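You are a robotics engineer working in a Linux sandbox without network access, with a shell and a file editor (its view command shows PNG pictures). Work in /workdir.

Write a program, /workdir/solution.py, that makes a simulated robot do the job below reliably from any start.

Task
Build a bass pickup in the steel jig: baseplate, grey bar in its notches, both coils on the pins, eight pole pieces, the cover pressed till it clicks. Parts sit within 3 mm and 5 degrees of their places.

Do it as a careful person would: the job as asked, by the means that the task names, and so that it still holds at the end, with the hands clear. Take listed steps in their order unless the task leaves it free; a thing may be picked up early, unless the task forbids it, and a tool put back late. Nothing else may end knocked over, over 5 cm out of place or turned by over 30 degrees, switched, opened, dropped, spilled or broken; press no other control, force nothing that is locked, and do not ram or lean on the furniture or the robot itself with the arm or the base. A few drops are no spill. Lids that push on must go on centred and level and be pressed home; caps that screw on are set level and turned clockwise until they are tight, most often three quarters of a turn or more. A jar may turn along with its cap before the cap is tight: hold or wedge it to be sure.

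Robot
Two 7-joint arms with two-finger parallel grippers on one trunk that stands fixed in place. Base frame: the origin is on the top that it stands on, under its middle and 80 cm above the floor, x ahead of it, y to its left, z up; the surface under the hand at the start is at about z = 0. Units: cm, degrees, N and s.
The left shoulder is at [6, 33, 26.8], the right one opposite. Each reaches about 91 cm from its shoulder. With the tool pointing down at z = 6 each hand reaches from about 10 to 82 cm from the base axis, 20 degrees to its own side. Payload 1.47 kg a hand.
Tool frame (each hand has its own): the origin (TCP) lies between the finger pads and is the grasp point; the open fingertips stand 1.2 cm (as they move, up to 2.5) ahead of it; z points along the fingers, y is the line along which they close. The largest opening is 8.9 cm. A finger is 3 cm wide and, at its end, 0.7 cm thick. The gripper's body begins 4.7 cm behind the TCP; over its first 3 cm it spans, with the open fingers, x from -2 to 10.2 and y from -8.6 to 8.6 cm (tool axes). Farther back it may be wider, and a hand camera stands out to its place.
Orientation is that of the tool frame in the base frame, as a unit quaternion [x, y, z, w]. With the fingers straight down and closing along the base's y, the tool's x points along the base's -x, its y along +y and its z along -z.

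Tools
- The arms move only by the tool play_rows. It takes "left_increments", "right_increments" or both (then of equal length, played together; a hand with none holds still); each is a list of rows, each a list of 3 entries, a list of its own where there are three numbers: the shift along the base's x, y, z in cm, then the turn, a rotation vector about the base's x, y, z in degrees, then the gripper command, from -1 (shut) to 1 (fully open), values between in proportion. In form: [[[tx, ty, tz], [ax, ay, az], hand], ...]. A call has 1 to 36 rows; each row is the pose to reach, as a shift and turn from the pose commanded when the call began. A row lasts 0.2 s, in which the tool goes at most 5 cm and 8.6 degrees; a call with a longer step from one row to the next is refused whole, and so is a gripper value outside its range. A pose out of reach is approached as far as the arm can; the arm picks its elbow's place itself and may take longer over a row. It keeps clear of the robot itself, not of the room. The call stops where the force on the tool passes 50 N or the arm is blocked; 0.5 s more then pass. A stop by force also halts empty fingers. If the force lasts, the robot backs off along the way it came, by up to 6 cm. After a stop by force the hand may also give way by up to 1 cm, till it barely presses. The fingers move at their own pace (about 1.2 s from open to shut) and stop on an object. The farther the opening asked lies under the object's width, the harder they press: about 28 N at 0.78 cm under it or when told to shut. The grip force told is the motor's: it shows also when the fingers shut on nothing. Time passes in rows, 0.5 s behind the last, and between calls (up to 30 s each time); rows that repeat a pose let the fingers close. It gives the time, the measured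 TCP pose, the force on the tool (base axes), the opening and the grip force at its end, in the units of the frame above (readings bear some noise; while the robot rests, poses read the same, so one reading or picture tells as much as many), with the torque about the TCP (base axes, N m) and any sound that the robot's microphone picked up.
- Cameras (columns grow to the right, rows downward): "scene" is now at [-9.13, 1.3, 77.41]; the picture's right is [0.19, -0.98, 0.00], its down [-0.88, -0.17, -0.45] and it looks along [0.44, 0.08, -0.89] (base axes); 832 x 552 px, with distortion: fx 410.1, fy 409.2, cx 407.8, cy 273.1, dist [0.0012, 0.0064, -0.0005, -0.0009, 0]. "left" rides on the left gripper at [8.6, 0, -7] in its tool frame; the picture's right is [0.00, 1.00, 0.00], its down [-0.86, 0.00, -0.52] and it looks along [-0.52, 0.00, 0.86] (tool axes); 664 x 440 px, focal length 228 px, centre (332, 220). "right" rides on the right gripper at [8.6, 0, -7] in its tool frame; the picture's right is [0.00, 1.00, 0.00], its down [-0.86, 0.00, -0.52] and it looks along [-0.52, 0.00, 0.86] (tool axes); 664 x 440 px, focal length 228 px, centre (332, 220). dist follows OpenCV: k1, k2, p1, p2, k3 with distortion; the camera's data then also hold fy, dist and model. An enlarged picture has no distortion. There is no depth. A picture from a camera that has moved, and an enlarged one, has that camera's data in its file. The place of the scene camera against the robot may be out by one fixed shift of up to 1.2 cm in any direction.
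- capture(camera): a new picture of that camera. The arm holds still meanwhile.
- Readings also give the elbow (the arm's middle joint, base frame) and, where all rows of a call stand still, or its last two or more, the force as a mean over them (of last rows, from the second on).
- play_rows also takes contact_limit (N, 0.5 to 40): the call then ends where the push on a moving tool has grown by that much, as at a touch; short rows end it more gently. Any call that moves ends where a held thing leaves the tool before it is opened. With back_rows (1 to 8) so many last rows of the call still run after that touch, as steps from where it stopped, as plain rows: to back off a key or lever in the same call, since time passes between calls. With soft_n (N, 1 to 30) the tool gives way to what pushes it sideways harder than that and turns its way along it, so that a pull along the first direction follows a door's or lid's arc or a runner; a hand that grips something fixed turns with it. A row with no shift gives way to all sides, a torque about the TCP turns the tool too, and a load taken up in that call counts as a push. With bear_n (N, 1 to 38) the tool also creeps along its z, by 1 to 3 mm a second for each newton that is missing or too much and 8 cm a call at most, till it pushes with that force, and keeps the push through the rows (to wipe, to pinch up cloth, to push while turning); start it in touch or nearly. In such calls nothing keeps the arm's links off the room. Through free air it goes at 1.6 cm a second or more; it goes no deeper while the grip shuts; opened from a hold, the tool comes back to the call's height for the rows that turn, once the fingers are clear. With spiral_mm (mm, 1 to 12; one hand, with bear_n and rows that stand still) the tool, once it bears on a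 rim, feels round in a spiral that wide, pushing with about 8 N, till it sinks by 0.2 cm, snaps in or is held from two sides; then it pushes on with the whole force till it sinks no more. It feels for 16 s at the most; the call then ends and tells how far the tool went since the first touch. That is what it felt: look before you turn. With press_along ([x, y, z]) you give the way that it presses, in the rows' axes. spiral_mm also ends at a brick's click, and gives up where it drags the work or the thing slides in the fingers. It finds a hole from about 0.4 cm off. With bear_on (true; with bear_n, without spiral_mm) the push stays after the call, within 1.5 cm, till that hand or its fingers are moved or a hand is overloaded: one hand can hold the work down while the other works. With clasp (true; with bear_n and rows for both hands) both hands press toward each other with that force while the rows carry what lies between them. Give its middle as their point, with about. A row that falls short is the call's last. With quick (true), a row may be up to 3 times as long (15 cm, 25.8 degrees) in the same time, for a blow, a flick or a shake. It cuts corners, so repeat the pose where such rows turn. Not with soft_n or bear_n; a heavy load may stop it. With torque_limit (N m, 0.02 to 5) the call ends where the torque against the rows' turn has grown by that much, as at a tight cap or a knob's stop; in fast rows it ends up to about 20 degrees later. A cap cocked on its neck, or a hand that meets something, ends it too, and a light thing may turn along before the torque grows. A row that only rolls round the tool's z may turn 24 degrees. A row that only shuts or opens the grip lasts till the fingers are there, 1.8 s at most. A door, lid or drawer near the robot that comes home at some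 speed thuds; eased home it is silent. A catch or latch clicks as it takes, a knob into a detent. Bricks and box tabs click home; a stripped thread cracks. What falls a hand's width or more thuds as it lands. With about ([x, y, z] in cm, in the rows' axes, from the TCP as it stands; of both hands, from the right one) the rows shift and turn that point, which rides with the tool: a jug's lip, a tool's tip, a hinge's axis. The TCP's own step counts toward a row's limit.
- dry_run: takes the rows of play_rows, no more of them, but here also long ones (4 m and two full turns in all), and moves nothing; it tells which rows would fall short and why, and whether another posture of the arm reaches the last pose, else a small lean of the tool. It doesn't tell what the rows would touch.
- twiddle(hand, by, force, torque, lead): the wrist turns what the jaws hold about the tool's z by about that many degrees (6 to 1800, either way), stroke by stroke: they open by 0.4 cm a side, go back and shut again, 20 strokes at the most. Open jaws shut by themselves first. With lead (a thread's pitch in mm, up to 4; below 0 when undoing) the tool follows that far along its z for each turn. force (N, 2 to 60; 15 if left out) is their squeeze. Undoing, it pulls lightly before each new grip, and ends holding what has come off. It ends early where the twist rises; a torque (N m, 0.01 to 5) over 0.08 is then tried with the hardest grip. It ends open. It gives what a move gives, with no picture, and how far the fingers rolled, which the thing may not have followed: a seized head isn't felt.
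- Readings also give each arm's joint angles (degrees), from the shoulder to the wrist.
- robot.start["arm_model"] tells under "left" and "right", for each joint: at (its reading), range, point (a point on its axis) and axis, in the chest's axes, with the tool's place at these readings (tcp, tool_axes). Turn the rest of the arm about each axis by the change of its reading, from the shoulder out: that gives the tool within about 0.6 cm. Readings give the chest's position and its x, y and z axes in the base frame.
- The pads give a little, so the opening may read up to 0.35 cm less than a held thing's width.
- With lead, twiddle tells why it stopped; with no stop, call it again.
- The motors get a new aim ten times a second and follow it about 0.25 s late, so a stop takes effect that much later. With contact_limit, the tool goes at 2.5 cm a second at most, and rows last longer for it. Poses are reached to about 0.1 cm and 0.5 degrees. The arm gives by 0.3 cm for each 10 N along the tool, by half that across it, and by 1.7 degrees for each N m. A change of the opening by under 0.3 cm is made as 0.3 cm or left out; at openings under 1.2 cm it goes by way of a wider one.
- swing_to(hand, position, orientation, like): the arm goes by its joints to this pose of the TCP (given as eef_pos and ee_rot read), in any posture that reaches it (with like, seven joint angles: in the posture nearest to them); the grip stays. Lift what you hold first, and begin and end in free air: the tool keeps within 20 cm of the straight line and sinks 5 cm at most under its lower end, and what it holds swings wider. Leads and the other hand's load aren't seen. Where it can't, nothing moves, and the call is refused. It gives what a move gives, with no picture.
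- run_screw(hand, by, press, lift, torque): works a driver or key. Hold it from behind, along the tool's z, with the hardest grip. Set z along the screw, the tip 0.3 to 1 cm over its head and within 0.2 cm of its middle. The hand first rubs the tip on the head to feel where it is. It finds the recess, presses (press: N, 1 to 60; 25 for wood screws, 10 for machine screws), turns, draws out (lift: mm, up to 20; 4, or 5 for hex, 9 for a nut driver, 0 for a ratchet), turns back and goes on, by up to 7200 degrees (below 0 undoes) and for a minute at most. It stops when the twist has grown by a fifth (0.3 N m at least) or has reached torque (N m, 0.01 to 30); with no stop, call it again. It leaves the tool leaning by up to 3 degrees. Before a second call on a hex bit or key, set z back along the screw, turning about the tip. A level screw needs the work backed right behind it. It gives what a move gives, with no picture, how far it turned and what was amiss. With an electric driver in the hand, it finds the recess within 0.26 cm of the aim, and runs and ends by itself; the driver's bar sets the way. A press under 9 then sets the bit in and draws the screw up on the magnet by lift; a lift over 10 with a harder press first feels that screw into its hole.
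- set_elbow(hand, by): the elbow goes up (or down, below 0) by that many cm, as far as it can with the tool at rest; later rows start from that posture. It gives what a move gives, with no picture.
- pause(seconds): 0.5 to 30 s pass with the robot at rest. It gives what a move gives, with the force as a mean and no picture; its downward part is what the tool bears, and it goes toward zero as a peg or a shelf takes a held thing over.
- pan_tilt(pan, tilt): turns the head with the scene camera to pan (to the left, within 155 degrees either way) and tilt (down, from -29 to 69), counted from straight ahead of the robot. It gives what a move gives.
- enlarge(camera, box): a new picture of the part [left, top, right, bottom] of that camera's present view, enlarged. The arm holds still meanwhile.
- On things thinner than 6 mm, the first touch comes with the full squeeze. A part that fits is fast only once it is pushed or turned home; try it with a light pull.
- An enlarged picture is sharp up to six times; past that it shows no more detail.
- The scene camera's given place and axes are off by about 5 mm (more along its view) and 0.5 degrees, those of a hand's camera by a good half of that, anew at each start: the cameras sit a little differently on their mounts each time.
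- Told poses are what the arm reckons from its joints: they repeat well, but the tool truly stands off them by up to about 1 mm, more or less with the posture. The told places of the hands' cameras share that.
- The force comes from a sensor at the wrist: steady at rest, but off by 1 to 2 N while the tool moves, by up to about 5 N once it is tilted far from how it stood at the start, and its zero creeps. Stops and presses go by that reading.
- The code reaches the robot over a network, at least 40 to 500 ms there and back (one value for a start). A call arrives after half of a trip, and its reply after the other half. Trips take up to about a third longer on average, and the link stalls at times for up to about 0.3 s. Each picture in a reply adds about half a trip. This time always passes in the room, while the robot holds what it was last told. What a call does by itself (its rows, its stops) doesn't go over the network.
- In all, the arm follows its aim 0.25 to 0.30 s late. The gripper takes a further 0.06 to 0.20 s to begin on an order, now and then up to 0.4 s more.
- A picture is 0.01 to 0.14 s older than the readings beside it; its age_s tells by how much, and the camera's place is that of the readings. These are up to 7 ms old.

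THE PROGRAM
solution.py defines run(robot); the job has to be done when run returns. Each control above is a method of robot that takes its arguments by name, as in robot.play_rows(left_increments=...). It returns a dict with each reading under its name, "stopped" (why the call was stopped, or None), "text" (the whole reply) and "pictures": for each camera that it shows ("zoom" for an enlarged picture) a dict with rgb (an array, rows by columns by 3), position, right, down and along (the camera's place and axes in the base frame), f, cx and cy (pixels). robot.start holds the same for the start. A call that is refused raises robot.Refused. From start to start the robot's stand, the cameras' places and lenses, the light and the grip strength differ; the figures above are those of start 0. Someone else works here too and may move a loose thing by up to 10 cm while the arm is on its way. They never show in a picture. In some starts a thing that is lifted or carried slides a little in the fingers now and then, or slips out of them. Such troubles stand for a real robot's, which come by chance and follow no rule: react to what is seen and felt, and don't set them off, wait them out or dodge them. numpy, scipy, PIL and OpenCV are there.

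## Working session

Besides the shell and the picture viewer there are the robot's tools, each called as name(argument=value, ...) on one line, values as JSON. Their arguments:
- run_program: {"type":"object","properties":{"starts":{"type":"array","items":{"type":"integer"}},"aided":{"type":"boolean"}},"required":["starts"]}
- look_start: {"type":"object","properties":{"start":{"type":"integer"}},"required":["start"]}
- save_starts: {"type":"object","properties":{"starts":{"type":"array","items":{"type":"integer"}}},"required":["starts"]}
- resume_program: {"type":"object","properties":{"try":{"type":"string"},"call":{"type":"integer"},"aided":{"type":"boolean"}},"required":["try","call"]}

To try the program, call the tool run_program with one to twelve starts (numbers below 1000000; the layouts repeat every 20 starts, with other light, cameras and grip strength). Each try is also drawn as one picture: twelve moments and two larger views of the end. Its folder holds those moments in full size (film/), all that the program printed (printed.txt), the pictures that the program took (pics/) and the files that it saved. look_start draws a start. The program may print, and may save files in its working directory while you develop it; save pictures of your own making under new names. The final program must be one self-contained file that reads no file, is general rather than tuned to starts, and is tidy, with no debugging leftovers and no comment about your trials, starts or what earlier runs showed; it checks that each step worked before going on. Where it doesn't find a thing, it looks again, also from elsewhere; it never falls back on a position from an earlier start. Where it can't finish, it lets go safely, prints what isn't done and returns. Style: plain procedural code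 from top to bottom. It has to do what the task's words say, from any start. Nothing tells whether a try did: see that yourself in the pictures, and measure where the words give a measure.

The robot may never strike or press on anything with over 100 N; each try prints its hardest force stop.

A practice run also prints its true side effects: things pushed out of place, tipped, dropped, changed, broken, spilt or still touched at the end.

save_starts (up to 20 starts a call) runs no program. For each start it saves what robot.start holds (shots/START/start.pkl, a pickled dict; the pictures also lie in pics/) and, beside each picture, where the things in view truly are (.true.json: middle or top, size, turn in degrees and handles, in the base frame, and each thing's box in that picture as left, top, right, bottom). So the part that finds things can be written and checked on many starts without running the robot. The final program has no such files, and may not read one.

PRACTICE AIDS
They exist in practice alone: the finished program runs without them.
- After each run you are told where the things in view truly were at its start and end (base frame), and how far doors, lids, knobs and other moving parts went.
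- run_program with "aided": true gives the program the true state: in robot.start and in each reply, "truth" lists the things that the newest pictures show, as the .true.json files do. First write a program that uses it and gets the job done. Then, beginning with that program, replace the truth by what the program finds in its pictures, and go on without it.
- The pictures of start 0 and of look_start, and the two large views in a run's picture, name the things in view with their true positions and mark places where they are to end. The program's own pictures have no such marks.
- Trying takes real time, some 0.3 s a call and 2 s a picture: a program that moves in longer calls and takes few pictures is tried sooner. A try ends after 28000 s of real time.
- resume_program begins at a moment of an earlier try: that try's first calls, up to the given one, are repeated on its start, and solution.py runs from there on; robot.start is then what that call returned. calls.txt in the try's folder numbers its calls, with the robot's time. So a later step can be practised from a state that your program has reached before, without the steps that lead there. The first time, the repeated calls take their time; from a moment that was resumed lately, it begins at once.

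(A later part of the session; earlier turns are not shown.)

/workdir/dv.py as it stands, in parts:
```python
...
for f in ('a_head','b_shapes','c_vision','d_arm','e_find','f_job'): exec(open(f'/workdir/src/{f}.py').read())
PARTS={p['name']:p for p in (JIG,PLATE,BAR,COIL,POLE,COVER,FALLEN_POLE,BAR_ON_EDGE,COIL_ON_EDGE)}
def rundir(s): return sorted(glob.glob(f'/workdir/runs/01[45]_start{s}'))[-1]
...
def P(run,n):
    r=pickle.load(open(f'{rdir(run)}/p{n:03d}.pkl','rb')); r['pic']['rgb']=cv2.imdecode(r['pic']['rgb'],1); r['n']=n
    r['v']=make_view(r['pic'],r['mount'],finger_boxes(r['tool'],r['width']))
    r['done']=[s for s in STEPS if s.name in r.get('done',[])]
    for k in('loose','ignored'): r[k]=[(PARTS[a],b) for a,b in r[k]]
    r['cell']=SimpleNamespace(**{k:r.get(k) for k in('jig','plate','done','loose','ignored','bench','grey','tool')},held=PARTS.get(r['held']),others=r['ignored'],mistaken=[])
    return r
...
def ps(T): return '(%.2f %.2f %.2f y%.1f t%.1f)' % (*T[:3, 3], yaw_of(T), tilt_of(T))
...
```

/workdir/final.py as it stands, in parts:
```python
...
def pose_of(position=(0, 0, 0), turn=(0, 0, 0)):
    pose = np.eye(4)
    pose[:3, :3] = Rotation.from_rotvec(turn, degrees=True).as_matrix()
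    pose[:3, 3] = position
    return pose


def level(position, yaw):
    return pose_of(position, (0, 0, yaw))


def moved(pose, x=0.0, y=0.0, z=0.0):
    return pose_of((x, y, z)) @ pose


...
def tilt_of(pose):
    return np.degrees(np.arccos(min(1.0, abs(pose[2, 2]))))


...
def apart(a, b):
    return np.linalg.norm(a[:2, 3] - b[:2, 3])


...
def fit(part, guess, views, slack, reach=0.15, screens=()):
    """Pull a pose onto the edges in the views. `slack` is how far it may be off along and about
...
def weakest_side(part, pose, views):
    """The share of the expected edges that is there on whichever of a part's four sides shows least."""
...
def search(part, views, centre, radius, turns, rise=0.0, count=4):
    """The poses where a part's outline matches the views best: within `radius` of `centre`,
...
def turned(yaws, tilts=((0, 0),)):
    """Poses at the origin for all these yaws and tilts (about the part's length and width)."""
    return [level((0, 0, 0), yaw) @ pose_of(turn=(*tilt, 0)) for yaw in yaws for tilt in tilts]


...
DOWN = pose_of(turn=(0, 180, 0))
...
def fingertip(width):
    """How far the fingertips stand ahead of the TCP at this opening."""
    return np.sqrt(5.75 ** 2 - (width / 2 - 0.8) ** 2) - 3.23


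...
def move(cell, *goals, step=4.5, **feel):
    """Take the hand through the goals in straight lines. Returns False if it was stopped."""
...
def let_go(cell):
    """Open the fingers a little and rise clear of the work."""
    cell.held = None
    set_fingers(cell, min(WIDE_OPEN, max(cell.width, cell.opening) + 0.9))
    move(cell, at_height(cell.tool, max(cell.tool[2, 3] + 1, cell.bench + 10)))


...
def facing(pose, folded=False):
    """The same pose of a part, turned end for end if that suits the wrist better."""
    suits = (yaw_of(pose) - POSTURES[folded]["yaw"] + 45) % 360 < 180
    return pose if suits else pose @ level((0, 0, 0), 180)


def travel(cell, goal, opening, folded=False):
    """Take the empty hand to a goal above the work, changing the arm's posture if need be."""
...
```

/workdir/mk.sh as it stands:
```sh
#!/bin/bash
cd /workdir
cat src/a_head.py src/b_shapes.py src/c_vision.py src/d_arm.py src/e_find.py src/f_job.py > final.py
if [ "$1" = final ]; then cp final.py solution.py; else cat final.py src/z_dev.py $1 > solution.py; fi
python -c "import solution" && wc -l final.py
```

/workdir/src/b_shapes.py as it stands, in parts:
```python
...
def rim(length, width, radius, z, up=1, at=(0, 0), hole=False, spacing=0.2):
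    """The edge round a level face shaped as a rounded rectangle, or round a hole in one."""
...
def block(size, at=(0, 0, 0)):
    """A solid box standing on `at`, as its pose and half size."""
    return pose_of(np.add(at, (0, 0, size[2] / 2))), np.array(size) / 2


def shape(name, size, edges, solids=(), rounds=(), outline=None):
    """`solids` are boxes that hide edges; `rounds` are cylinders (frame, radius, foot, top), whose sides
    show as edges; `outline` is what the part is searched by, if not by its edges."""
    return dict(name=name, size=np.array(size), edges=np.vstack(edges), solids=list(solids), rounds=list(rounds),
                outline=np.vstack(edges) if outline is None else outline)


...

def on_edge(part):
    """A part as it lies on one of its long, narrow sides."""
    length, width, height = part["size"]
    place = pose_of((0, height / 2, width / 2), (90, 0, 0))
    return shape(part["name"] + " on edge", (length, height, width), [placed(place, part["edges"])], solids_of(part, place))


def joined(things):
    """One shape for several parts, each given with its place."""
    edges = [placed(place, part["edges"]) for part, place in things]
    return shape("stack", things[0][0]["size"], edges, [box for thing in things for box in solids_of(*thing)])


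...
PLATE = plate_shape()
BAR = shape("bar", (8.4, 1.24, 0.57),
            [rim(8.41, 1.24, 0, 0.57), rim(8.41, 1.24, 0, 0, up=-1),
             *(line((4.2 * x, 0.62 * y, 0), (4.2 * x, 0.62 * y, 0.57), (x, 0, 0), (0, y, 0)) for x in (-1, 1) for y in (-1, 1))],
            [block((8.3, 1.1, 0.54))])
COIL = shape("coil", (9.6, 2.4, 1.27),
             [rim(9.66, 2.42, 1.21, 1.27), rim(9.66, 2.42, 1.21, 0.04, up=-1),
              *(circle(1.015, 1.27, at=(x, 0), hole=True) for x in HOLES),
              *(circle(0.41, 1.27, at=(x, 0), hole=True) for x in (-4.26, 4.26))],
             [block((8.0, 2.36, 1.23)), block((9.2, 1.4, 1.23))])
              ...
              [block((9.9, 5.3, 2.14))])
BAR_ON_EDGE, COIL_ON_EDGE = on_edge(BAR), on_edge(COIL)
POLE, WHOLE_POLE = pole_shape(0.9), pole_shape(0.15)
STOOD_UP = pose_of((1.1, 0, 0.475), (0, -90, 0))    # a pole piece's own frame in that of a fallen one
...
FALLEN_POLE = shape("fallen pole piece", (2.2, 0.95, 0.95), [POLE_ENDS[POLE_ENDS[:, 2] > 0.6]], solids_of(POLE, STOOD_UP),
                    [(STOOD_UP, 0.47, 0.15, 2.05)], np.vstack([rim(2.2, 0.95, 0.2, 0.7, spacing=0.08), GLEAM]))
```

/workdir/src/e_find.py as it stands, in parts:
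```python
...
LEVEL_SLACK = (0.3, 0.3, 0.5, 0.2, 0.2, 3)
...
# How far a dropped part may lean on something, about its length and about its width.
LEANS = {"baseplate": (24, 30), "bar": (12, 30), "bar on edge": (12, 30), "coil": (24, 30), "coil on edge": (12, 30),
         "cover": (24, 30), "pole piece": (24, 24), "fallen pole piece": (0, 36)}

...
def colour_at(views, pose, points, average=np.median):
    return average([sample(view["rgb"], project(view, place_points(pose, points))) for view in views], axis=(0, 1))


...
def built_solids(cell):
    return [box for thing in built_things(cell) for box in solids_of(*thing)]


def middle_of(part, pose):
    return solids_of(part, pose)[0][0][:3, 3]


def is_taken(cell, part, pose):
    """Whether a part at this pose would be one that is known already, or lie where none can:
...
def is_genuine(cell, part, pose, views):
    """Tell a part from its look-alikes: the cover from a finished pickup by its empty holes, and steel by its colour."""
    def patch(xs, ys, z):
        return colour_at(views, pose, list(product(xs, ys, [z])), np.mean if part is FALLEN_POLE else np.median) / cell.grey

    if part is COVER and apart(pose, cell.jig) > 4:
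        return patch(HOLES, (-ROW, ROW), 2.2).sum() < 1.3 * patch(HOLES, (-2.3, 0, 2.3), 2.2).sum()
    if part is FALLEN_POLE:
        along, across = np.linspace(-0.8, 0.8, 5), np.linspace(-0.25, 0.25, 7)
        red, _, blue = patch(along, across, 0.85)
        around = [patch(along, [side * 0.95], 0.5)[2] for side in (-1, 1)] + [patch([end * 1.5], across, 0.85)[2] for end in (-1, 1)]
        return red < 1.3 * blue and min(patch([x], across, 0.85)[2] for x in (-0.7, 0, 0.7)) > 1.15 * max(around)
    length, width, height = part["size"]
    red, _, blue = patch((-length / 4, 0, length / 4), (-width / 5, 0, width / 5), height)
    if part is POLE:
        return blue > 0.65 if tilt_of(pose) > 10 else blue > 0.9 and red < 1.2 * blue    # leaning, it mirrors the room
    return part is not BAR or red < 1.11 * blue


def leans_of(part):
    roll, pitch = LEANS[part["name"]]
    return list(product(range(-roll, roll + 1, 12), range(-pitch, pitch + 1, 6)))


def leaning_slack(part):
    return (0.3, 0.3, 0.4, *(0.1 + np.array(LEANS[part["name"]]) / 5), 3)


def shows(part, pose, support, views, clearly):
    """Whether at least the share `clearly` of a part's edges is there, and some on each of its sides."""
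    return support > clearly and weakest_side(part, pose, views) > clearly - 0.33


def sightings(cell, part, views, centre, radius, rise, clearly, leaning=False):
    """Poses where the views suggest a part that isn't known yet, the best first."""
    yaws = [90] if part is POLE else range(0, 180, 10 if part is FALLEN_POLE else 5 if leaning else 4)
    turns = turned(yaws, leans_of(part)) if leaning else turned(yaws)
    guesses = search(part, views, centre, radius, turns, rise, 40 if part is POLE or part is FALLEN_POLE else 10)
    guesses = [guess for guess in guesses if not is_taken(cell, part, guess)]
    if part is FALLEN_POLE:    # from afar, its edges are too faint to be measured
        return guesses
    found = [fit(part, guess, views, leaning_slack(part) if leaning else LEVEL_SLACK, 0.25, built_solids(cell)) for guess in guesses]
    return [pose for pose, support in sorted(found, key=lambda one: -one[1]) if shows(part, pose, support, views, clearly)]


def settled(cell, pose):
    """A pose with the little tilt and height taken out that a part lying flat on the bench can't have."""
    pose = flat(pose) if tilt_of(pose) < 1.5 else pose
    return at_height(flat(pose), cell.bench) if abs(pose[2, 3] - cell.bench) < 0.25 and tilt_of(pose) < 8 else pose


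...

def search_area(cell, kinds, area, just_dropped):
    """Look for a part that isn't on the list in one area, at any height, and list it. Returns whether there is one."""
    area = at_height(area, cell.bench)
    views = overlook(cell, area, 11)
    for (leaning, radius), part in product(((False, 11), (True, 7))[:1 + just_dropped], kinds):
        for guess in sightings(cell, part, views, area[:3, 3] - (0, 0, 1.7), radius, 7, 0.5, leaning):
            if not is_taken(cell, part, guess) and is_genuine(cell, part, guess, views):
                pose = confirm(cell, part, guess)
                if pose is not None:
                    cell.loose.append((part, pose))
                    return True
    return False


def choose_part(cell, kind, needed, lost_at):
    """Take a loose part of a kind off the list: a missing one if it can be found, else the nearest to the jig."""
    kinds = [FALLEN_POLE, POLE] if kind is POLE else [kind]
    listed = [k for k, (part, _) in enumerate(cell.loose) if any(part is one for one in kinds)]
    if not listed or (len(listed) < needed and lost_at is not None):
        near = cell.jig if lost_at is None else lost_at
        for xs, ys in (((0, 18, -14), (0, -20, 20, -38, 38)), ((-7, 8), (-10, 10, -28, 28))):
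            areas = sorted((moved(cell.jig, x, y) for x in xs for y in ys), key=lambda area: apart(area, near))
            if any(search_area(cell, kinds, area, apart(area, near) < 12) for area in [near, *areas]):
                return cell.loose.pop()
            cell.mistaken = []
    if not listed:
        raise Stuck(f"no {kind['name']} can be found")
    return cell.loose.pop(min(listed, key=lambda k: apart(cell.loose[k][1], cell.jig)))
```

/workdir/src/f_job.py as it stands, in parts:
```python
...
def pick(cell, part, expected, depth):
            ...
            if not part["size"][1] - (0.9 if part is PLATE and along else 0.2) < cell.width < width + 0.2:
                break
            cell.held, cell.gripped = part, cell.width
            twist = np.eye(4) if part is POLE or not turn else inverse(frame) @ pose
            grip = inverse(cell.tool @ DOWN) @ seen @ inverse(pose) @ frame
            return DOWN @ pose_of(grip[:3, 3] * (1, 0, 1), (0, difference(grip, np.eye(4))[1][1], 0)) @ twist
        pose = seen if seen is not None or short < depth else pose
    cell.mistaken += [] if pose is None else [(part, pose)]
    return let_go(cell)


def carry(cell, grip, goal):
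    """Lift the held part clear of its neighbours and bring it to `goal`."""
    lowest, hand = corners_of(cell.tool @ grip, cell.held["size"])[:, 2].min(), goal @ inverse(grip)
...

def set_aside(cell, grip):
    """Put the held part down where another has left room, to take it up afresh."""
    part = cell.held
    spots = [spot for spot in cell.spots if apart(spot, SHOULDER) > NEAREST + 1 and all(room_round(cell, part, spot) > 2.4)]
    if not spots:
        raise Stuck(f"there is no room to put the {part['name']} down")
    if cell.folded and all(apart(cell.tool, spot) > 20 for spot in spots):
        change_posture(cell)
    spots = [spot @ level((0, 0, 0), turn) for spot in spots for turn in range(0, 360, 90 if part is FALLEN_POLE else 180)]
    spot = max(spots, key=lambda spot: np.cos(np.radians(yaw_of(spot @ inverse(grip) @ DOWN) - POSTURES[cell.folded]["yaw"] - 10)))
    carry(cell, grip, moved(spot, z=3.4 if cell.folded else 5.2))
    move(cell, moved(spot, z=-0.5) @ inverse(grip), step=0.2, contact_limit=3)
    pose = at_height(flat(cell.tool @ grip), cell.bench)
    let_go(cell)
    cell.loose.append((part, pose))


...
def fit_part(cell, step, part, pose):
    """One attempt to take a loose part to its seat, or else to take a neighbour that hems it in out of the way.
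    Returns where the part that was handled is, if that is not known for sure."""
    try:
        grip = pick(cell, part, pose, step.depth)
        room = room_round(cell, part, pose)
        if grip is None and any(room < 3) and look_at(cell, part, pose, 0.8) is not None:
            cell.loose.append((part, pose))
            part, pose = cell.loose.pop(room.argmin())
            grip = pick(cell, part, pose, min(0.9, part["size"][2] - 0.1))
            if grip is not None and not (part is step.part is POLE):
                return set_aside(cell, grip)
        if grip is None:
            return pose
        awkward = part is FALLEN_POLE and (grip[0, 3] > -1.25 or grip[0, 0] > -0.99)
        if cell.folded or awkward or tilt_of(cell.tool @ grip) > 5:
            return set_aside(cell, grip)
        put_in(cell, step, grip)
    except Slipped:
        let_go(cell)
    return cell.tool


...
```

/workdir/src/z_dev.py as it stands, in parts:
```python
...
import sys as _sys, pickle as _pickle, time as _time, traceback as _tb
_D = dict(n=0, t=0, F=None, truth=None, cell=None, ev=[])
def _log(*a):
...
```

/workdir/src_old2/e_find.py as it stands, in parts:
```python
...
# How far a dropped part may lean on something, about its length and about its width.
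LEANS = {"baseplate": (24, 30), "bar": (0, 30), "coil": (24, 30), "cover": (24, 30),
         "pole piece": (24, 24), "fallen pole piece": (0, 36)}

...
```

View /workdir/v/a.png

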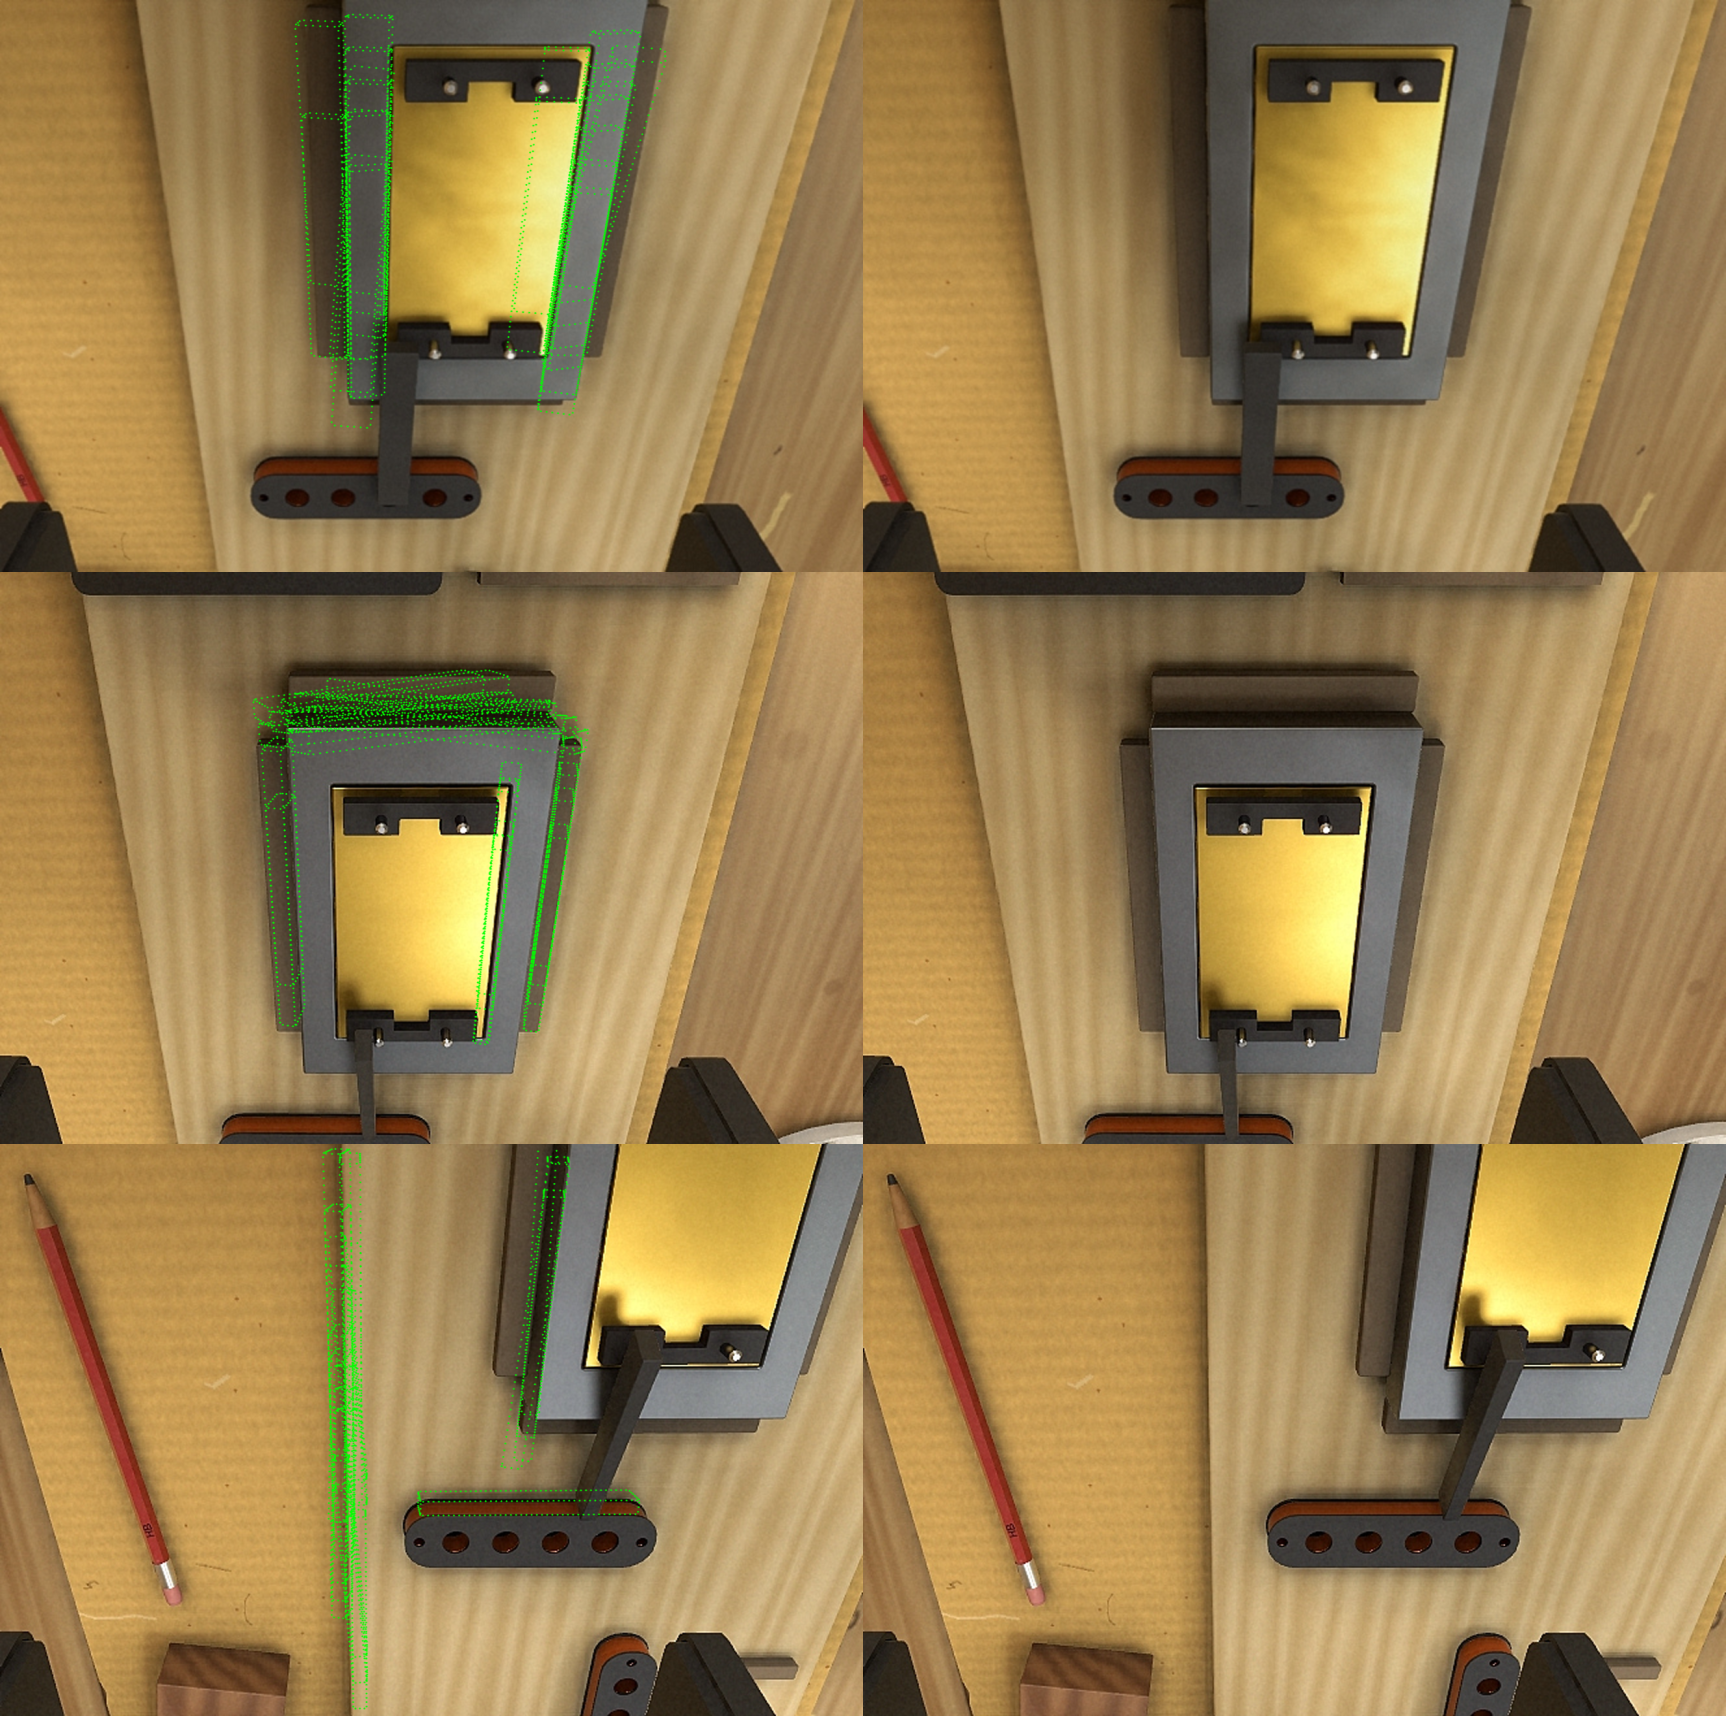

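```bash
cd /workdir && cat > t29.py <<'EOF'
from dv import *
import re
for d in sorted(glob.glob('runs/0[12]*')):
    if not os.path.exists(d+'/log.txt') or not os.path.exists(d+'/p008.pkl'): continue
    last=None; run=os.path.basename(d); seen=set()
    for l in open(d+'/log.txt'):
        if ' PIC ' in l: last=int(l.split()[2]); who=l.split()[3] if len(l.split())>3 else ''
        m=re.search(r'found bar ([\d.]+)/?([\d.]*) \(([-\d. ]+) y([-\d.]+) t([\d.]+)\) ok',l)
        if m and float(m[5])<3 and last not in seen:
            seen.add(last)
            try: rs=[P(run,k) for k in range(last-2,last+1)]
            except Exception as e: break
            if rs[0].get('grey') is None: break
            pose=level([float(v) for v in m[3].split()],float(m[4])); views=[r['v'] for r in rs]
            c=np.array([colour_at(views,pose,[(x,y,.57) for y in (-.15,0,.15)])/rs[0]['grey'] for x in (-3.4,-1.7,0,1.7,3.4)])
            print(run,last,m[1],m[2],ps(pose),'blue',np.round(c[:,2],2),'r/b',np.round(c[:,0]/c[:,2],2))
EOF
python t29.py | cut -c1-190
```

```text
017_start4 10 0.82  (20.80 31.45 2.27 y90.1 t0.0) blue [0.75 0.81 0.84 0.93 0.99] r/b [0.97 0.94 0.93 0.93 0.91]
018_start4 10 0.82  (20.83 31.44 2.24 y90.3 t0.0) blue [0.79 0.85 0.87 0.93 1.02] r/b [0.95 0.92 0.92 0.93 0.92]
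019_start4 10 0.75  (20.91 31.87 2.32 y88.2 t0.0) blue [0.77 0.83 0.87 0.94 1.02] r/b [0.95 0.92 0.92 0.92 0.92]
019_start5 10 0.91  (20.67 26.52 2.10 y90.2 t0.0) blue [0.96 0.94 0.85 0.86 0.82] r/b [0.9  0.88 0.9  0.89 0.95]
020_start0 11 0.91  (20.81 31.49 2.38 y90.0 t0.0) blue [0.73 0.8  0.83 0.95 1.06] r/b [0.94 0.89 0.89 0.88 0.86]
020_start13 18 0.72  (31.66 -4.37 3.63 y90.3 t0.0) blue [0.77 0.91 0.9  0.85 0.85] r/b [1.04 0.99 0.98 0.99 0.98]
020_start13 33 0.81  (24.60 -4.36 3.63 y90.1 t0.0) blue [0.59 0.61 0.65 0.66 0.74] r/b [1.28 1.2  1.22 1.21 1.1 ]
020_start13 39 0.74  (23.25 -2.84 -0.38 y90.0 t0.0) blue [0.81 0.85 0.86 0.87 0.86] r/b [1.26 1.25 1.23 1.23 1.24]
020_start13 46 0.70  (23.32 -3.01 -0.44 y90.0 t0.0) blue [0.69 0.78 0.76 0.81 0.81] r/b [1.26 1.24 1.26 1.2  1.2 ]
020_start4 20 0.82  (24.65 8.94 3.72 y90.1 t0.0) blue [0.97 1.03 0.97 1.02 1.08] r/b [0.95 0.92 0.97 0.94 0.91]
020_start4 26 0.72  (23.32 10.44 -0.82 y90.0 t0.0) blue [0.71 0.68 0.7  0.7  0.74] r/b [1.27 1.23 1.24 1.26 1.26]
020_start8 20 0.85  (24.70 7.39 3.71 y90.1 t0.0) blue [0.85 0.8  0.9  0.84 0.85] r/b [0.92 0.95 0.93 0.95 0.96]
020_start8 26 0.71  (24.87 7.49 3.60 y90.3 t0.0) blue [0.94 0.99 1.02 0.92 1.  ] r/b [0.91 0.9  0.9  0.91 0.9 ]
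020_start8 32 0.72  (23.36 6.98 -0.44 y90.0 t0.0) blue [0.61 0.64 0.64 0.65 0.65] r/b [1.26 1.25 1.22 1.2  1.21]
021_start13 13 0.87  (20.76 21.51 2.26 y90.0 t0.0) blue [0.93 0.88 0.86 0.85 0.81] r/b [0.87 0.88 0.89 0.87 0.9 ]
021_start8 13 0.86  (20.81 31.65 2.09 y90.0 t0.0) blue [0.84 0.85 0.9  0.93 0.95] r/b [0.86 0.86 0.85 0.84 0.84]
027_start20 13 0.88 0.69 (20.79 31.56 2.30 y90.0 t0.0) blue [0.74 0.76 0.78 0.84 0.95] r/b [0.96 0.95 0.96 0.9  0.9 ]
027_start22 13 0.91 0.89 (20.76 36.41 2.24 y90.0 t0.0) blue [0.98 1.03 1.07 1.07 1.07] r/b [0.86 0.85 0.85 0.85 0.86]
027_start23 13 0.85 0.74 (20.84 21.49 2.36 y89.8 t0.0) blue [0.91 0.87 0.87 0.86 0.86] r/b [0.93 0.93 0.93 0.95 0.93]
027_start26 13 0.89 0.83 (20.74 36.60 2.27 y90.1 t0.0) blue [0.84 0.87 0.89 0.9  0.91] r/b [0.95 0.93 0.93 0.94 0.94]
028_start0 13 0.89 0.79 (20.91 31.43 2.50 y89.8 t0.0) blue [0.88 0.94 0.99 1.03 1.09] r/b [0.87 0.89 0.86 0.86 0.85]
028_start13 13 0.85 0.74 (20.85 21.41 2.42 y90.1 t0.0) blue [0.89 0.86 0.84 0.84 0.81] r/b [0.89 0.9  0.88 0.88 0.88]
028_start26 13 0.90 0.84 (20.76 36.60 2.23 y90.1 t0.0) blue [0.76 0.79 0.82 0.82 0.83] r/b [0.96 0.95 0.96 0.96 0.96]
028_start8 13 0.89 0.65 (20.85 31.58 2.22 y90.1 t0.0) blue [0.8  0.81 0.84 0.87 0.93] r/b [0.83 0.84 0.83 0.83 0.82]
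029_start27 13 0.92 0.78 (20.78 21.49 2.26 y89.9 t0.0) blue [1.04 1.01 0.99 0.98 0.92] r/b [0.86 0.87 0.87 0.87 0.87]
029_start29 13 0.89 0.84 (20.75 26.54 2.20 y90.0 t0.0) blue [0.86 0.85 0.81 0.84 0.88] r/b [0.94 0.95 0.95 0.92 0.92]
029_start29 78 0.62 0.52 (30.60 11.29 3.64 y87.0 t0.0) blue [0.69 0.74 0.7  0.7  0.71] r/b [1.   0.94 0.99 1.   0.98]
029_start30 10 0.68 0.34 (30.65 -10.85 1.28 y89.9 t0.0) blue [1.55 1.45 1.56 0.29 1.57] r/b [1.12 1.07 1.1  1.13 1.03]
029_start30 13 0.93 0.89 (20.77 36.41 2.36 y89.9 t0.0) blue [0.95 1.03 1.04 1.06 1.05] r/b [0.88 0.87 0.88 0.88 0.85]
029_start30 28 0.61 0.34 (30.67 -10.86 1.24 y89.9 t0.0) blue [1.51 1.56 1.51 0.42 1.56] r/b [1.12 1.05 1.08 0.96 1.08]
029_start30 31 0.59 0.32 (30.67 -12.32 1.29 y89.8 t0.0) blue [1.   1.63 1.57 0.48 1.56] r/b [1.6  1.05 1.07 0.89 1.07]
029_start30 88 0.62 0.32 (30.66 -10.86 1.22 y89.9 t0.0) blue [1.85 1.82 1.86 0.42 1.75] r/b [1.03 1.03 1.04 1.01 1.04]
029_start30 91 0.51 0.28 (30.57 -9.32 1.20 y87.8 t0.0) blue [0.5  1.68 0.46 1.64 1.59] r/b [0.92 1.03 1.04 1.06 1.06]
029_start30 103 0.52 0.45 (30.81 -12.74 2.48 y90.5 t0.0) blue [0.   1.77 1.76 0.63 1.66] r/b [ nan 1.03 1.03 0.92 1.06]/workdir/t29.py:16: RuntimeWarning: invalid value encountered in divide
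  print(run,last,m[1],m[2],ps(pose),'blue',np.round(c[:,2],2),'r/b',np.round(c[:,0]/c[:,2],2))
```

```bash
cd /workdir && python - <<'EOF'
p='src/b_shapes.py'; s=open(p).read()
s=s.replace('''BAR_ON_EDGE, COIL_ON_EDGE = on_edge(BAR), on_edge(COIL)
''','')
a=s.index('def on_edge'); b=s.index('def joined')
s=s[:a]+'''def bar_shape(name, width, height):
    edges = [rim(8.41, width, 0, height), rim(8.41, width, 0, 0, up=-1)]
    return shape(name, (8.4, width, height), edges, [block((8.3, width - 0.14, height - 0.03))])


'''+s[b:]
a=s.index('BAR = shape("bar"'); b=s.index('COIL = shape(')
s=s[:a]+'BAR, BAR_ON_EDGE = bar_shape("bar", 1.24, 0.57), bar_shape("bar on edge", 0.57, 1.24)\n'+s[b:]
open(p,'w').write(s)
p='src/e_find.py'; s=open(p).read()
s=s.replace(''' "coil": (24, 30), "coil on edge": (12, 30),
         "cover": (24, 30), "pole''',''' "coil": (24, 30), "cover": (24, 30),
         "pole''')
s=s.replace('''    length, width, height = part["size"]
    red, _, blue = patch((-length / 4, 0, length / 4), (-width / 5, 0, width / 5), height)
    if part is POLE:
        return blue > 0.65 if tilt_of(pose) > 10 else blue > 0.9 and red < 1.2 * blue    # leaning, it mirrors the room
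    return part is not BAR or red < 1.11 * blue
''','''    if part is POLE:
        red, _, blue = patch((-0.24, 0, 0.24), (-0.19, 0, 0.19), 2.2)
        return blue > 0.65 if tilt_of(pose) > 10 else blue > 0.9 and red < 1.2 * blue    # leaning, it mirrors the room
    if part is BAR or part is BAR_ON_EDGE:
        colours = [patch([x], (-0.1, 0, 0.1), part["size"][2]) for x in (-3, -1.5, 0, 1.5, 3)]
        return all(red < 1.15 * blue and blue < 1.35 for red, _, blue in colours)
    return True
''')
old=s[s.index('def sightings'):s.index('def settled')]
new='''def sightings(cell, part, views, centre, radius, rise, clearly, leaning=False):
    """Poses where the views suggest a part that isn't known yet, the best first."""
    yaws = [90] if part is POLE else range(0, 180, 10 if part is FALLEN_POLE else 5 if leaning else 4)
    turns = turned(yaws, leans_of(part)) if leaning else turned(yaws)
    if part is BAR or part is BAR_ON_EDGE:    # any straight edge looks a little like the bar
        guesses = search(part, views, centre, radius, turns, rise, 400)
        guesses = [guess for guess in guesses if not is_taken(cell, part, guess) and is_genuine(cell, part, guess, views)][:15]
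    else:
        guesses = search(part, views, centre, radius, turns, rise, 40 if part is POLE or part is FALLEN_POLE else 15)
        guesses = [guess for guess in guesses if not is_taken(cell, part, guess)]
    if part is FALLEN_POLE:    # from afar, its edges are too faint to be measured
        return guesses
    found = [fit(part, guess, views, leaning_slack(part) if leaning else LEVEL_SLACK, 0.25, built_solids(cell)) for guess in guesses]
    return [pose for pose, support in sorted(found, key=lambda one: -one[1]) if shows(part, pose, support, views, clearly)]


'''
s=s.replace(old,new)
open(p,'w').write(s)
EOF
sed -i 's/,BAR_ON_EDGE,COIL_ON_EDGE)/,BAR_ON_EDGE)/' dv.py
cat > t27.py <<'EOF'
from dv import *
cases=[('029_start27',25,(30.3,3.0,5.0)),('029_start27',28,(30.3,3.0,5.0)),('029_start29',25,(30.6,11.64,4.0)),('029_start29',28,(30.6,11.64,4.0)),('029_start30',59,(29.9,20.8,4.3)),('029_start30',116,(29.9,20.8,4.3))]
for run,n,true in cases[int(sys.argv[1])::2]:
    rs=[P(run,k) for k in range(n,n+3)]; views=[r['v'] for r in rs]; cell=rs[0]['cell']; c=rs[0]['pose'][:3,3]
    print('==',run,n,c)
    for leaning,radius in ((False,11),(True,7)):
      for part in (BAR,BAR_ON_EDGE):
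        t0=time.time()
        S=sightings(cell,part,views,c-(0,0,1.7),radius,7,0.5,leaning)
        print(' ',part['name'],leaning,'%.0fs'%(time.time()-t0))
        for q in S:
            if is_taken(cell,part,q) or not is_genuine(cell,part,q,views): continue
            print('      ',ps(q),'%.2f/%.2f'%(fit(part,q,views,[1e-3]*6,0.25,built_solids(cell))[1],weakest_side(part,q,views)),'TRUE' if np.linalg.norm(middle_of(part,q)-true)<1.2 else '')
EOF
python t27.py 0 > /tmp/a0 & python t27.py 1 > /tmp/a1; wait; cat /tmp/a0 /tmp/a1
```

```text
== 029_start27 25 [28.73   0.21   1.624]
  bar False 22s
  bar on edge False 20s
       (30.29 2.96 4.48 y79.2 t0.0) 0.85/0.71 TRUE
  bar True 19s
  bar on edge True 18s
       (29.95 2.98 4.57 y79.2 t15.8) 0.65/0.33 TRUE
== 029_start29 25 [29.69   8.68   1.572]
  bar False 22s
       (30.59 11.25 3.49 y89.2 t0.0) 0.66/0.54 TRUE
       (30.63 12.14 3.46 y91.1 t0.0) 0.59/0.47 TRUE
  bar on edge False 20s
  bar True 13s
       (30.61 11.62 3.73 y90.0 t11.8) 0.81/0.79 TRUE
  bar on edge True 19s
== 029_start30 59 [28.179 13.44   1.62 ]
  bar False 22s
  bar on edge False 22s
       (28.07 6.80 0.73 y-0.0 t0.0) 0.69/0.24 
  bar True 21s
  bar on edge True 18s
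== 029_start27 28 [28.185 -1.56   1.624]
  bar False 22s
  bar on edge False 21s
       (30.27 2.96 4.47 y79.2 t0.0) 0.84/0.75 TRUE
  bar True 15s
  bar on edge True 16s
== 029_start29 28 [28.181  3.452  1.572]
  bar False 21s
  bar on edge False 23s
       (31.37 0.32 7.44 y90.1 t0.1) 0.50/0.33 
  bar True 14s
  bar on edge True 14s
== 029_start30 116 [36.179 23.44   1.62 ]
  bar False 20s
  bar on edge False 23s
       (32.38 23.61 5.21 y-0.3 t0.1) 0.53/0.29 
       (33.08 23.60 5.21 y-0.3 t0.1) 0.51/0.21 
  bar True 16s
  bar on edge True 16s
       (29.82 20.53 3.82 y92.1 t25.3) 0.87/0.67 TRUE
       (32.43 25.92 -0.05 y171.1 t22.1) 0.55/0.20 
```

```bash
cd /workdir && python - <<'EOF'
p='src/e_find.py'; s=open(p).read()
s=s.replace('''def search_area(cell, kinds, area, just_dropped):''','''def search_area(cell, kinds, area, thorough):''')
s=s.replace('''[:1 + just_dropped], kinds)''','''[:1 + thorough], kinds)''')
s=s.replace('''    kinds = [FALLEN_POLE, POLE] if kind is POLE else [kind]
''','''    kinds = [FALLEN_POLE, POLE] if kind is POLE else [BAR, BAR_ON_EDGE] if kind is BAR else [kind]
''')
s=s.replace('''        for xs, ys in (((0, 18, -14), (0, -20, 20, -38, 38)), ((-7, 8), (-10, 10, -28, 28))):
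            areas = sorted((moved(cell.jig, x, y) for x in xs for y in ys), key=lambda area: apart(area, near))
            if any(search_area(cell, kinds, area, apart(area, near) < 12) for area in [near, *areas]):
''','''        for xs, ys, close in (((0, 18, -14), (0, -20, 20, -38, 38), 12), ((-6, 6), (-8, 8, -22, 22), 40)):
            areas = sorted((moved(cell.jig, x, y) for x in xs for y in ys), key=lambda area: apart(area, near))
            if any(search_area(cell, kinds, area, apart(area, near) < close) for area in [near, *areas]):
''')
open(p,'w').write(s)
p='src/f_job.py'; s=open(p).read()
s=s.replace('''def set_aside(cell, grip):''','''def tip_over(cell, pose):
    """Push over the bar that lies on edge at this pose, with the shut fingers. Returns where it then lies."""
    def beside(y, z):
        return facing(pose, cell.folded) @ pose_of((0, y, z + fingertip(0))) @ DOWN

    travel(cell, beside(-1.7, 4), 0, cell.folded)
    if move(cell, beside(-1.7, 0.85), step=0.3, contact_limit=3):
        move(cell, beside(-1.0, 0.85), beside(-0.3, 1.1), step=0.1, contact_limit=4)
    let_go(cell)
    return facing(pose, cell.folded) @ pose_of((0, 0.95, 0))


def set_aside(cell, grip):''')
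s=s.replace('''    let_go(cell)
    cell.loose.append((part, pose))


def lower_into''','''    let_go(cell)
    cell.loose.append((BAR, tip_over(cell, pose)) if part is BAR_ON_EDGE else (part, pose))


def lower_into''')
s=s.replace('''        awkward = part is FALLEN_POLE and (grip[0, 3] > -1.25 or grip[0, 0] > -0.99)
''','''        awkward = part is BAR_ON_EDGE or (part is FALLEN_POLE and (grip[0, 3] > -1.25 or grip[0, 0] > -0.99))
''')
open(p,'w').write(s)
EOF
cat mkres.py; grep -n -B2 -A3 'PIC 25 ' runs/029_start27/log.txt | cut -c1-160; sed -n 55,75p runs/029_start27/calls.txt | cut -c1-150
```

```text
# usage: mkres.py run picture_n  -> src/y_res.py that restores the state saved with that picture
from dv import *
run,n=sys.argv[1],int(sys.argv[2]); extra=sys.argv[3] if len(sys.argv)>3 else ''
r=pickle.load(open(f'{rdir(run)}/p{n:03d}.pkl','rb'))
run0=run if 'spots' in r else '020_start0'; r0=P(run0,pics(run0,'look_at')[0])
def A(x): return 'np.array(%s)'%np.round(x,6).tolist()
spots=r.get('spots') or [at_height(flat(T),r['bench']) for k in (PLATE,COIL) for p,T in r0['loose'] if p is k]+[r0['pose']]
open('src/y_res.py','w').write(f'''
_PARTS = {{p['name']: p for p in (JIG, PLATE, BAR, COIL, POLE, COVER, FALLEN_POLE)}}
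def _run(robot):
    st = robot.capture(camera='left'); tool, lens = hand_pose(robot.start, "left"), make_view(st["pictures"]["left"])
    cell = new_cell(robot, tool, lens)
    cell.width = cell.opening = robot.start['left_gripper_width']; cell.mount = {A(r['mount'])}; cell.bench = {r['bench']}; cell.grey = {A(r['grey'])}
    cell.jig = {A(r['jig'])}; cell.plate = {A(r['plate'])}; cell.done = [s for s in STEPS if s.name in {r['done']}]
    cell.loose = [{', '.join('(_PARTS[%r], %s)'%(a,A(b)) for a,b in r['loose'])}]
    cell.others = [{', '.join('(_PARTS[%r], %s)'%(a,A(b)) for a,b in r['ignored'] if a=='cover')}]
    cell.spots = [{', '.join(A(b) for b in spots)}]
    {extra}
    try: build(cell); print('built', cell.clicked)
    except (Stuck, robot.Refused) as e: print('stuck', e)
''')
122-175   fit is_seated<is_seated bar 0.23 (28.19 -1.55 3.88 y90.6 t0.6) d [ 0.02 -0.    0.03] [ 0.6 -0.   0.4]
123-177    . travel<overlook  (26.80 0.21 19.54 y90.1 t0.3) w 8.85 F [0.0, 0.0, -0.5]   [36, -14, 20, 137, 6, 57, -37]
124:177 PIC 25 overlook<search_area
125-179    . travel<overlook  (30.71 -4.79 19.46 y90.1 t0.3) w 8.88 F [0.4, -0.2, 0.0]   [35, -1, 22, 124, 1, 57, -34]
126-179 PIC 26 overlook<search_area
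127-181    . travel<overlook  (34.74 0.24 19.60 y90.2 t0.4) w 8.88 F [0.1, -0.5, -0.4]   [31, -5, 18, 128, 2, 57, -42]
55 129.8 s enlarge
56 131.4 s play_rows
57 135.1 s play_rows
58 135.2 s enlarge
59 137.4 s play_rows
60 138.7 s play_rows
61 141.3 s play_rows
62 146.0 s play_rows
63 147.7 s play_rows
64 148.8 s play_rows
65 150.3 s play_rows
66 154.7 s swing_to
67 156.6 s play_rows
68 156.7 s enlarge
69 158.3 s play_rows
70 162.4 s play_rows
71 162.5 s enlarge
72 164.5 s play_rows
73 165.9 s play_rows
74 169.0 s play_rows
75 170.7 s play_rows
```

```bash
cd /workdir && sed -i 's/COVER, FALLEN_POLE)}}/COVER, FALLEN_POLE, BAR_ON_EDGE)}}/' mkres.py && python mkres.py 029_start27 24 "del STEPS[2:]; globals()['press_cover'] = lambda c: None" && ./mk.sh "src/y_res.py" && sed -n 76,82p runs/029_start27/calls.txt
```

```text
1065 final.py
76 171.6 s play_rows
77 172.9 s play_rows
78 173.0 s enlarge
79 174.6 s play_rows
80 174.9 s enlarge
81 177.2 s play_rows
82 177.3 s enlarge
```

resume_program(try="029_start27", call=78)

```text
start 27: the program ran to its end; ended at 179 s after 7 calls; force stops 0; side effects: none; picture: runs/030_start27/film.png
truly, at the start (base frame, cm): brass baseplate middle [34.7, 21.5, 2.5], turned -90.0 degrees; grey bar middle [20.8, 21.5, 2.6], turned -90.0 degrees; copper coil middle [26.7, 21.5, 2.2], turned -90.0 degrees; copper coil middle [31.7, 11.0, 2.2], turned 0.0 degrees; pole piece middle [20.7, -14.0, 2.7], turned -90.0 degrees; pole piece middle [20.7, -18.2, 2.7], turned -90.0 degrees; pole piece middle [20.7, -22.4, 2.7], turned -90.0 degrees; pole piece middle [20.7, -26.6, 2.7], turned -90.0 degrees; pole piece middle [24.9, -14.0, 2.7], turned -90.0 degrees; pole piece middle [24.9, -18.2, 2.7], turned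 -90.0 degrees; pole piece middle [24.9, -22.4, 2.7], turned -90.0 degrees; pole piece middle [24.9, -26.6, 2.7], turned -90.0 degrees; black pickup cover middle [33.0, -15.0, 2.7], turned 0.0 degrees; black neck bolt middle [45.0, 24.0, 4.0], turned -98.0 degrees; pencil middle [47.5, 7.0, 0.8], turned -82.0 degrees; mahogany trial block middle [45.0, 24.0, 1.8], turned -98.0 degrees
truly, at the end (base frame, cm): brass baseplate middle [28.2, -1.5, 4.3], turned -90.0 degrees; grey bar middle [30.3, 3.0, 5.0], turned -101.0 degrees; copper coil middle [26.7, 21.5, 2.2], turned -90.0 degrees; copper coil middle [31.7, 11.0, 2.2], turned 0.0 degrees; pole piece middle [20.7, -14.0, 2.7], turned -90.0 degrees; pole piece middle [20.7, -18.2, 2.7], turned -90.0 degrees; pole piece middle [20.7, -22.4, 2.7], turned -90.0 degrees; pole piece middle [20.7, -26.6, 2.7], turned -90.0 degrees; pole piece middle [24.9, -14.0, 2.7], turned -90.0 degrees; pole piece middle [24.9, -18.2, 2.7], turned -90.0 degrees; pole piece middle [24.9, -22.4, 2.7], turned -90.0 degrees; pole piece middle [24.9, -26.6, 2.7], turned -90.0 degrees; black pickup cover middle [33.0, -15.0, 2.7], turned 0.0 degrees; steel pickup jig middle [28.2, -1.5, 2.7], turned -90.0 degrees; cardboard sheet middle [33.8, -2.0, 0.2], turned -89.0 degrees; pickup assembly board middle [28.2, -1.5, 2.3], turned -90.0 degrees
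truly, parts that move: left bench drawer slides from 0 (shut) to 340 (open) mm: 0 at the start, 0 to 0 on the way, 0 at the end
^^^^^^^^^^^^^^^^^^^^^^^^^^^^^^^^^^^^^^^^^^^^
  File "solution.py", line 689, in sightings
    guesses = [guess for guess in guesses if not is_taken(cell, part, guess) and is_genuine(cell, part, guess, views)][:15]
                                                                                 ~~~~~~~~~~^^^^^^^^^^^^^^^^^^^^^^^^^^
  File "solution.py", line 1121, in is_genuine
    if g or part is not FALLEN_POLE or 'confirm' in _who(): _log('  found', part['name'], '%.2f/%.2f' % (_D['sup'].get(k, 0), _D.get('weak', {}).get(k, 0)), _p(pose), 'ok' if g else 'FAKE')
                                                                                                         ~~^^^^^^^
KeyError: 'sup'

t 178.5 real 29 pics 3
```

```bash
cd /workdir && sed -i "s/_D = dict(n=0, t=0, F=None, truth=None, cell=None, ev=\[\])/_D = dict(n=0, t=0, F=None, truth=None, cell=None, ev=[], sup={})/; s/    if g or part is not FALLEN_POLE or 'confirm' in _who(): _log/    if (g or part is not FALLEN_POLE or 'confirm' in _who()) and not _who().startswith('sightings'): _log/" src/z_dev.py && ./mk.sh "src/y_res.py"
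```

```text
1065 final.py
```

resume_program(try="029_start27", call=78)

```text
start 27: the program ran to its end; ended at 290 s after 52 calls; force stops 0; side effects: none; picture: runs/031_start27/film.png
truly, at the start (base frame, cm): brass baseplate middle [34.7, 21.5, 2.5], turned -90.0 degrees; grey bar middle [20.8, 21.5, 2.6], turned -90.0 degrees; copper coil middle [26.7, 21.5, 2.2], turned -90.0 degrees; copper coil middle [31.7, 11.0, 2.2], turned 0.0 degrees; pole piece middle [20.7, -14.0, 2.7], turned -90.0 degrees; pole piece middle [20.7, -18.2, 2.7], turned -90.0 degrees; pole piece middle [20.7, -22.4, 2.7], turned -90.0 degrees; pole piece middle [20.7, -26.6, 2.7], turned -90.0 degrees; pole piece middle [24.9, -14.0, 2.7], turned -90.0 degrees; pole piece middle [24.9, -18.2, 2.7], turned -90.0 degrees; pole piece middle [24.9, -22.4, 2.7], turned -90.0 degrees; pole piece middle [24.9, -26.6, 2.7], turned -90.0 degrees; black pickup cover middle [33.0, -15.0, 2.7], turned 0.0 degrees; black neck bolt middle [45.0, 24.0, 4.0], turned -98.0 degrees; pencil middle [47.5, 7.0, 0.8], turned -82.0 degrees; mahogany trial block middle [45.0, 24.0, 1.8], turned -98.0 degrees
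truly, at the end (base frame, cm): brass baseplate middle [28.2, -1.6, 4.3], turned -90.0 degrees; grey bar middle [28.2, -1.6, 4.1], turned -90.0 degrees; copper coil middle [26.7, 21.5, 2.2], turned -90.0 degrees; copper coil middle [31.7, 11.0, 2.2], turned 0.0 degrees; pole piece middle [20.7, -14.0, 2.7], turned -90.0 degrees; pole piece middle [20.7, -18.2, 2.7], turned -90.0 degrees; pole piece middle [20.7, -22.4, 2.7], turned -90.0 degrees; pole piece middle [20.7, -26.6, 2.7], turned -90.0 degrees; pole piece middle [24.9, -14.0, 2.7], turned -90.0 degrees; pole piece middle [24.9, -18.2, 2.7], turned -90.0 degrees; pole piece middle [24.9, -22.4, 2.7], turned -90.0 degrees; pole piece middle [24.9, -26.6, 2.7], turned -90.0 degrees; black pickup cover middle [33.0, -15.0, 2.7], turned 0.0 degrees; steel pickup jig middle [28.2, -1.5, 2.7], turned -90.0 degrees; pickup assembly board middle [28.2, -1.5, 2.3], turned -90.0 degrees; cardboard sheet middle [33.8, -2.0, 0.2], turned -89.0 degrees
stuck the cover doesn't click
t 290.2 real 176 pics 15
```

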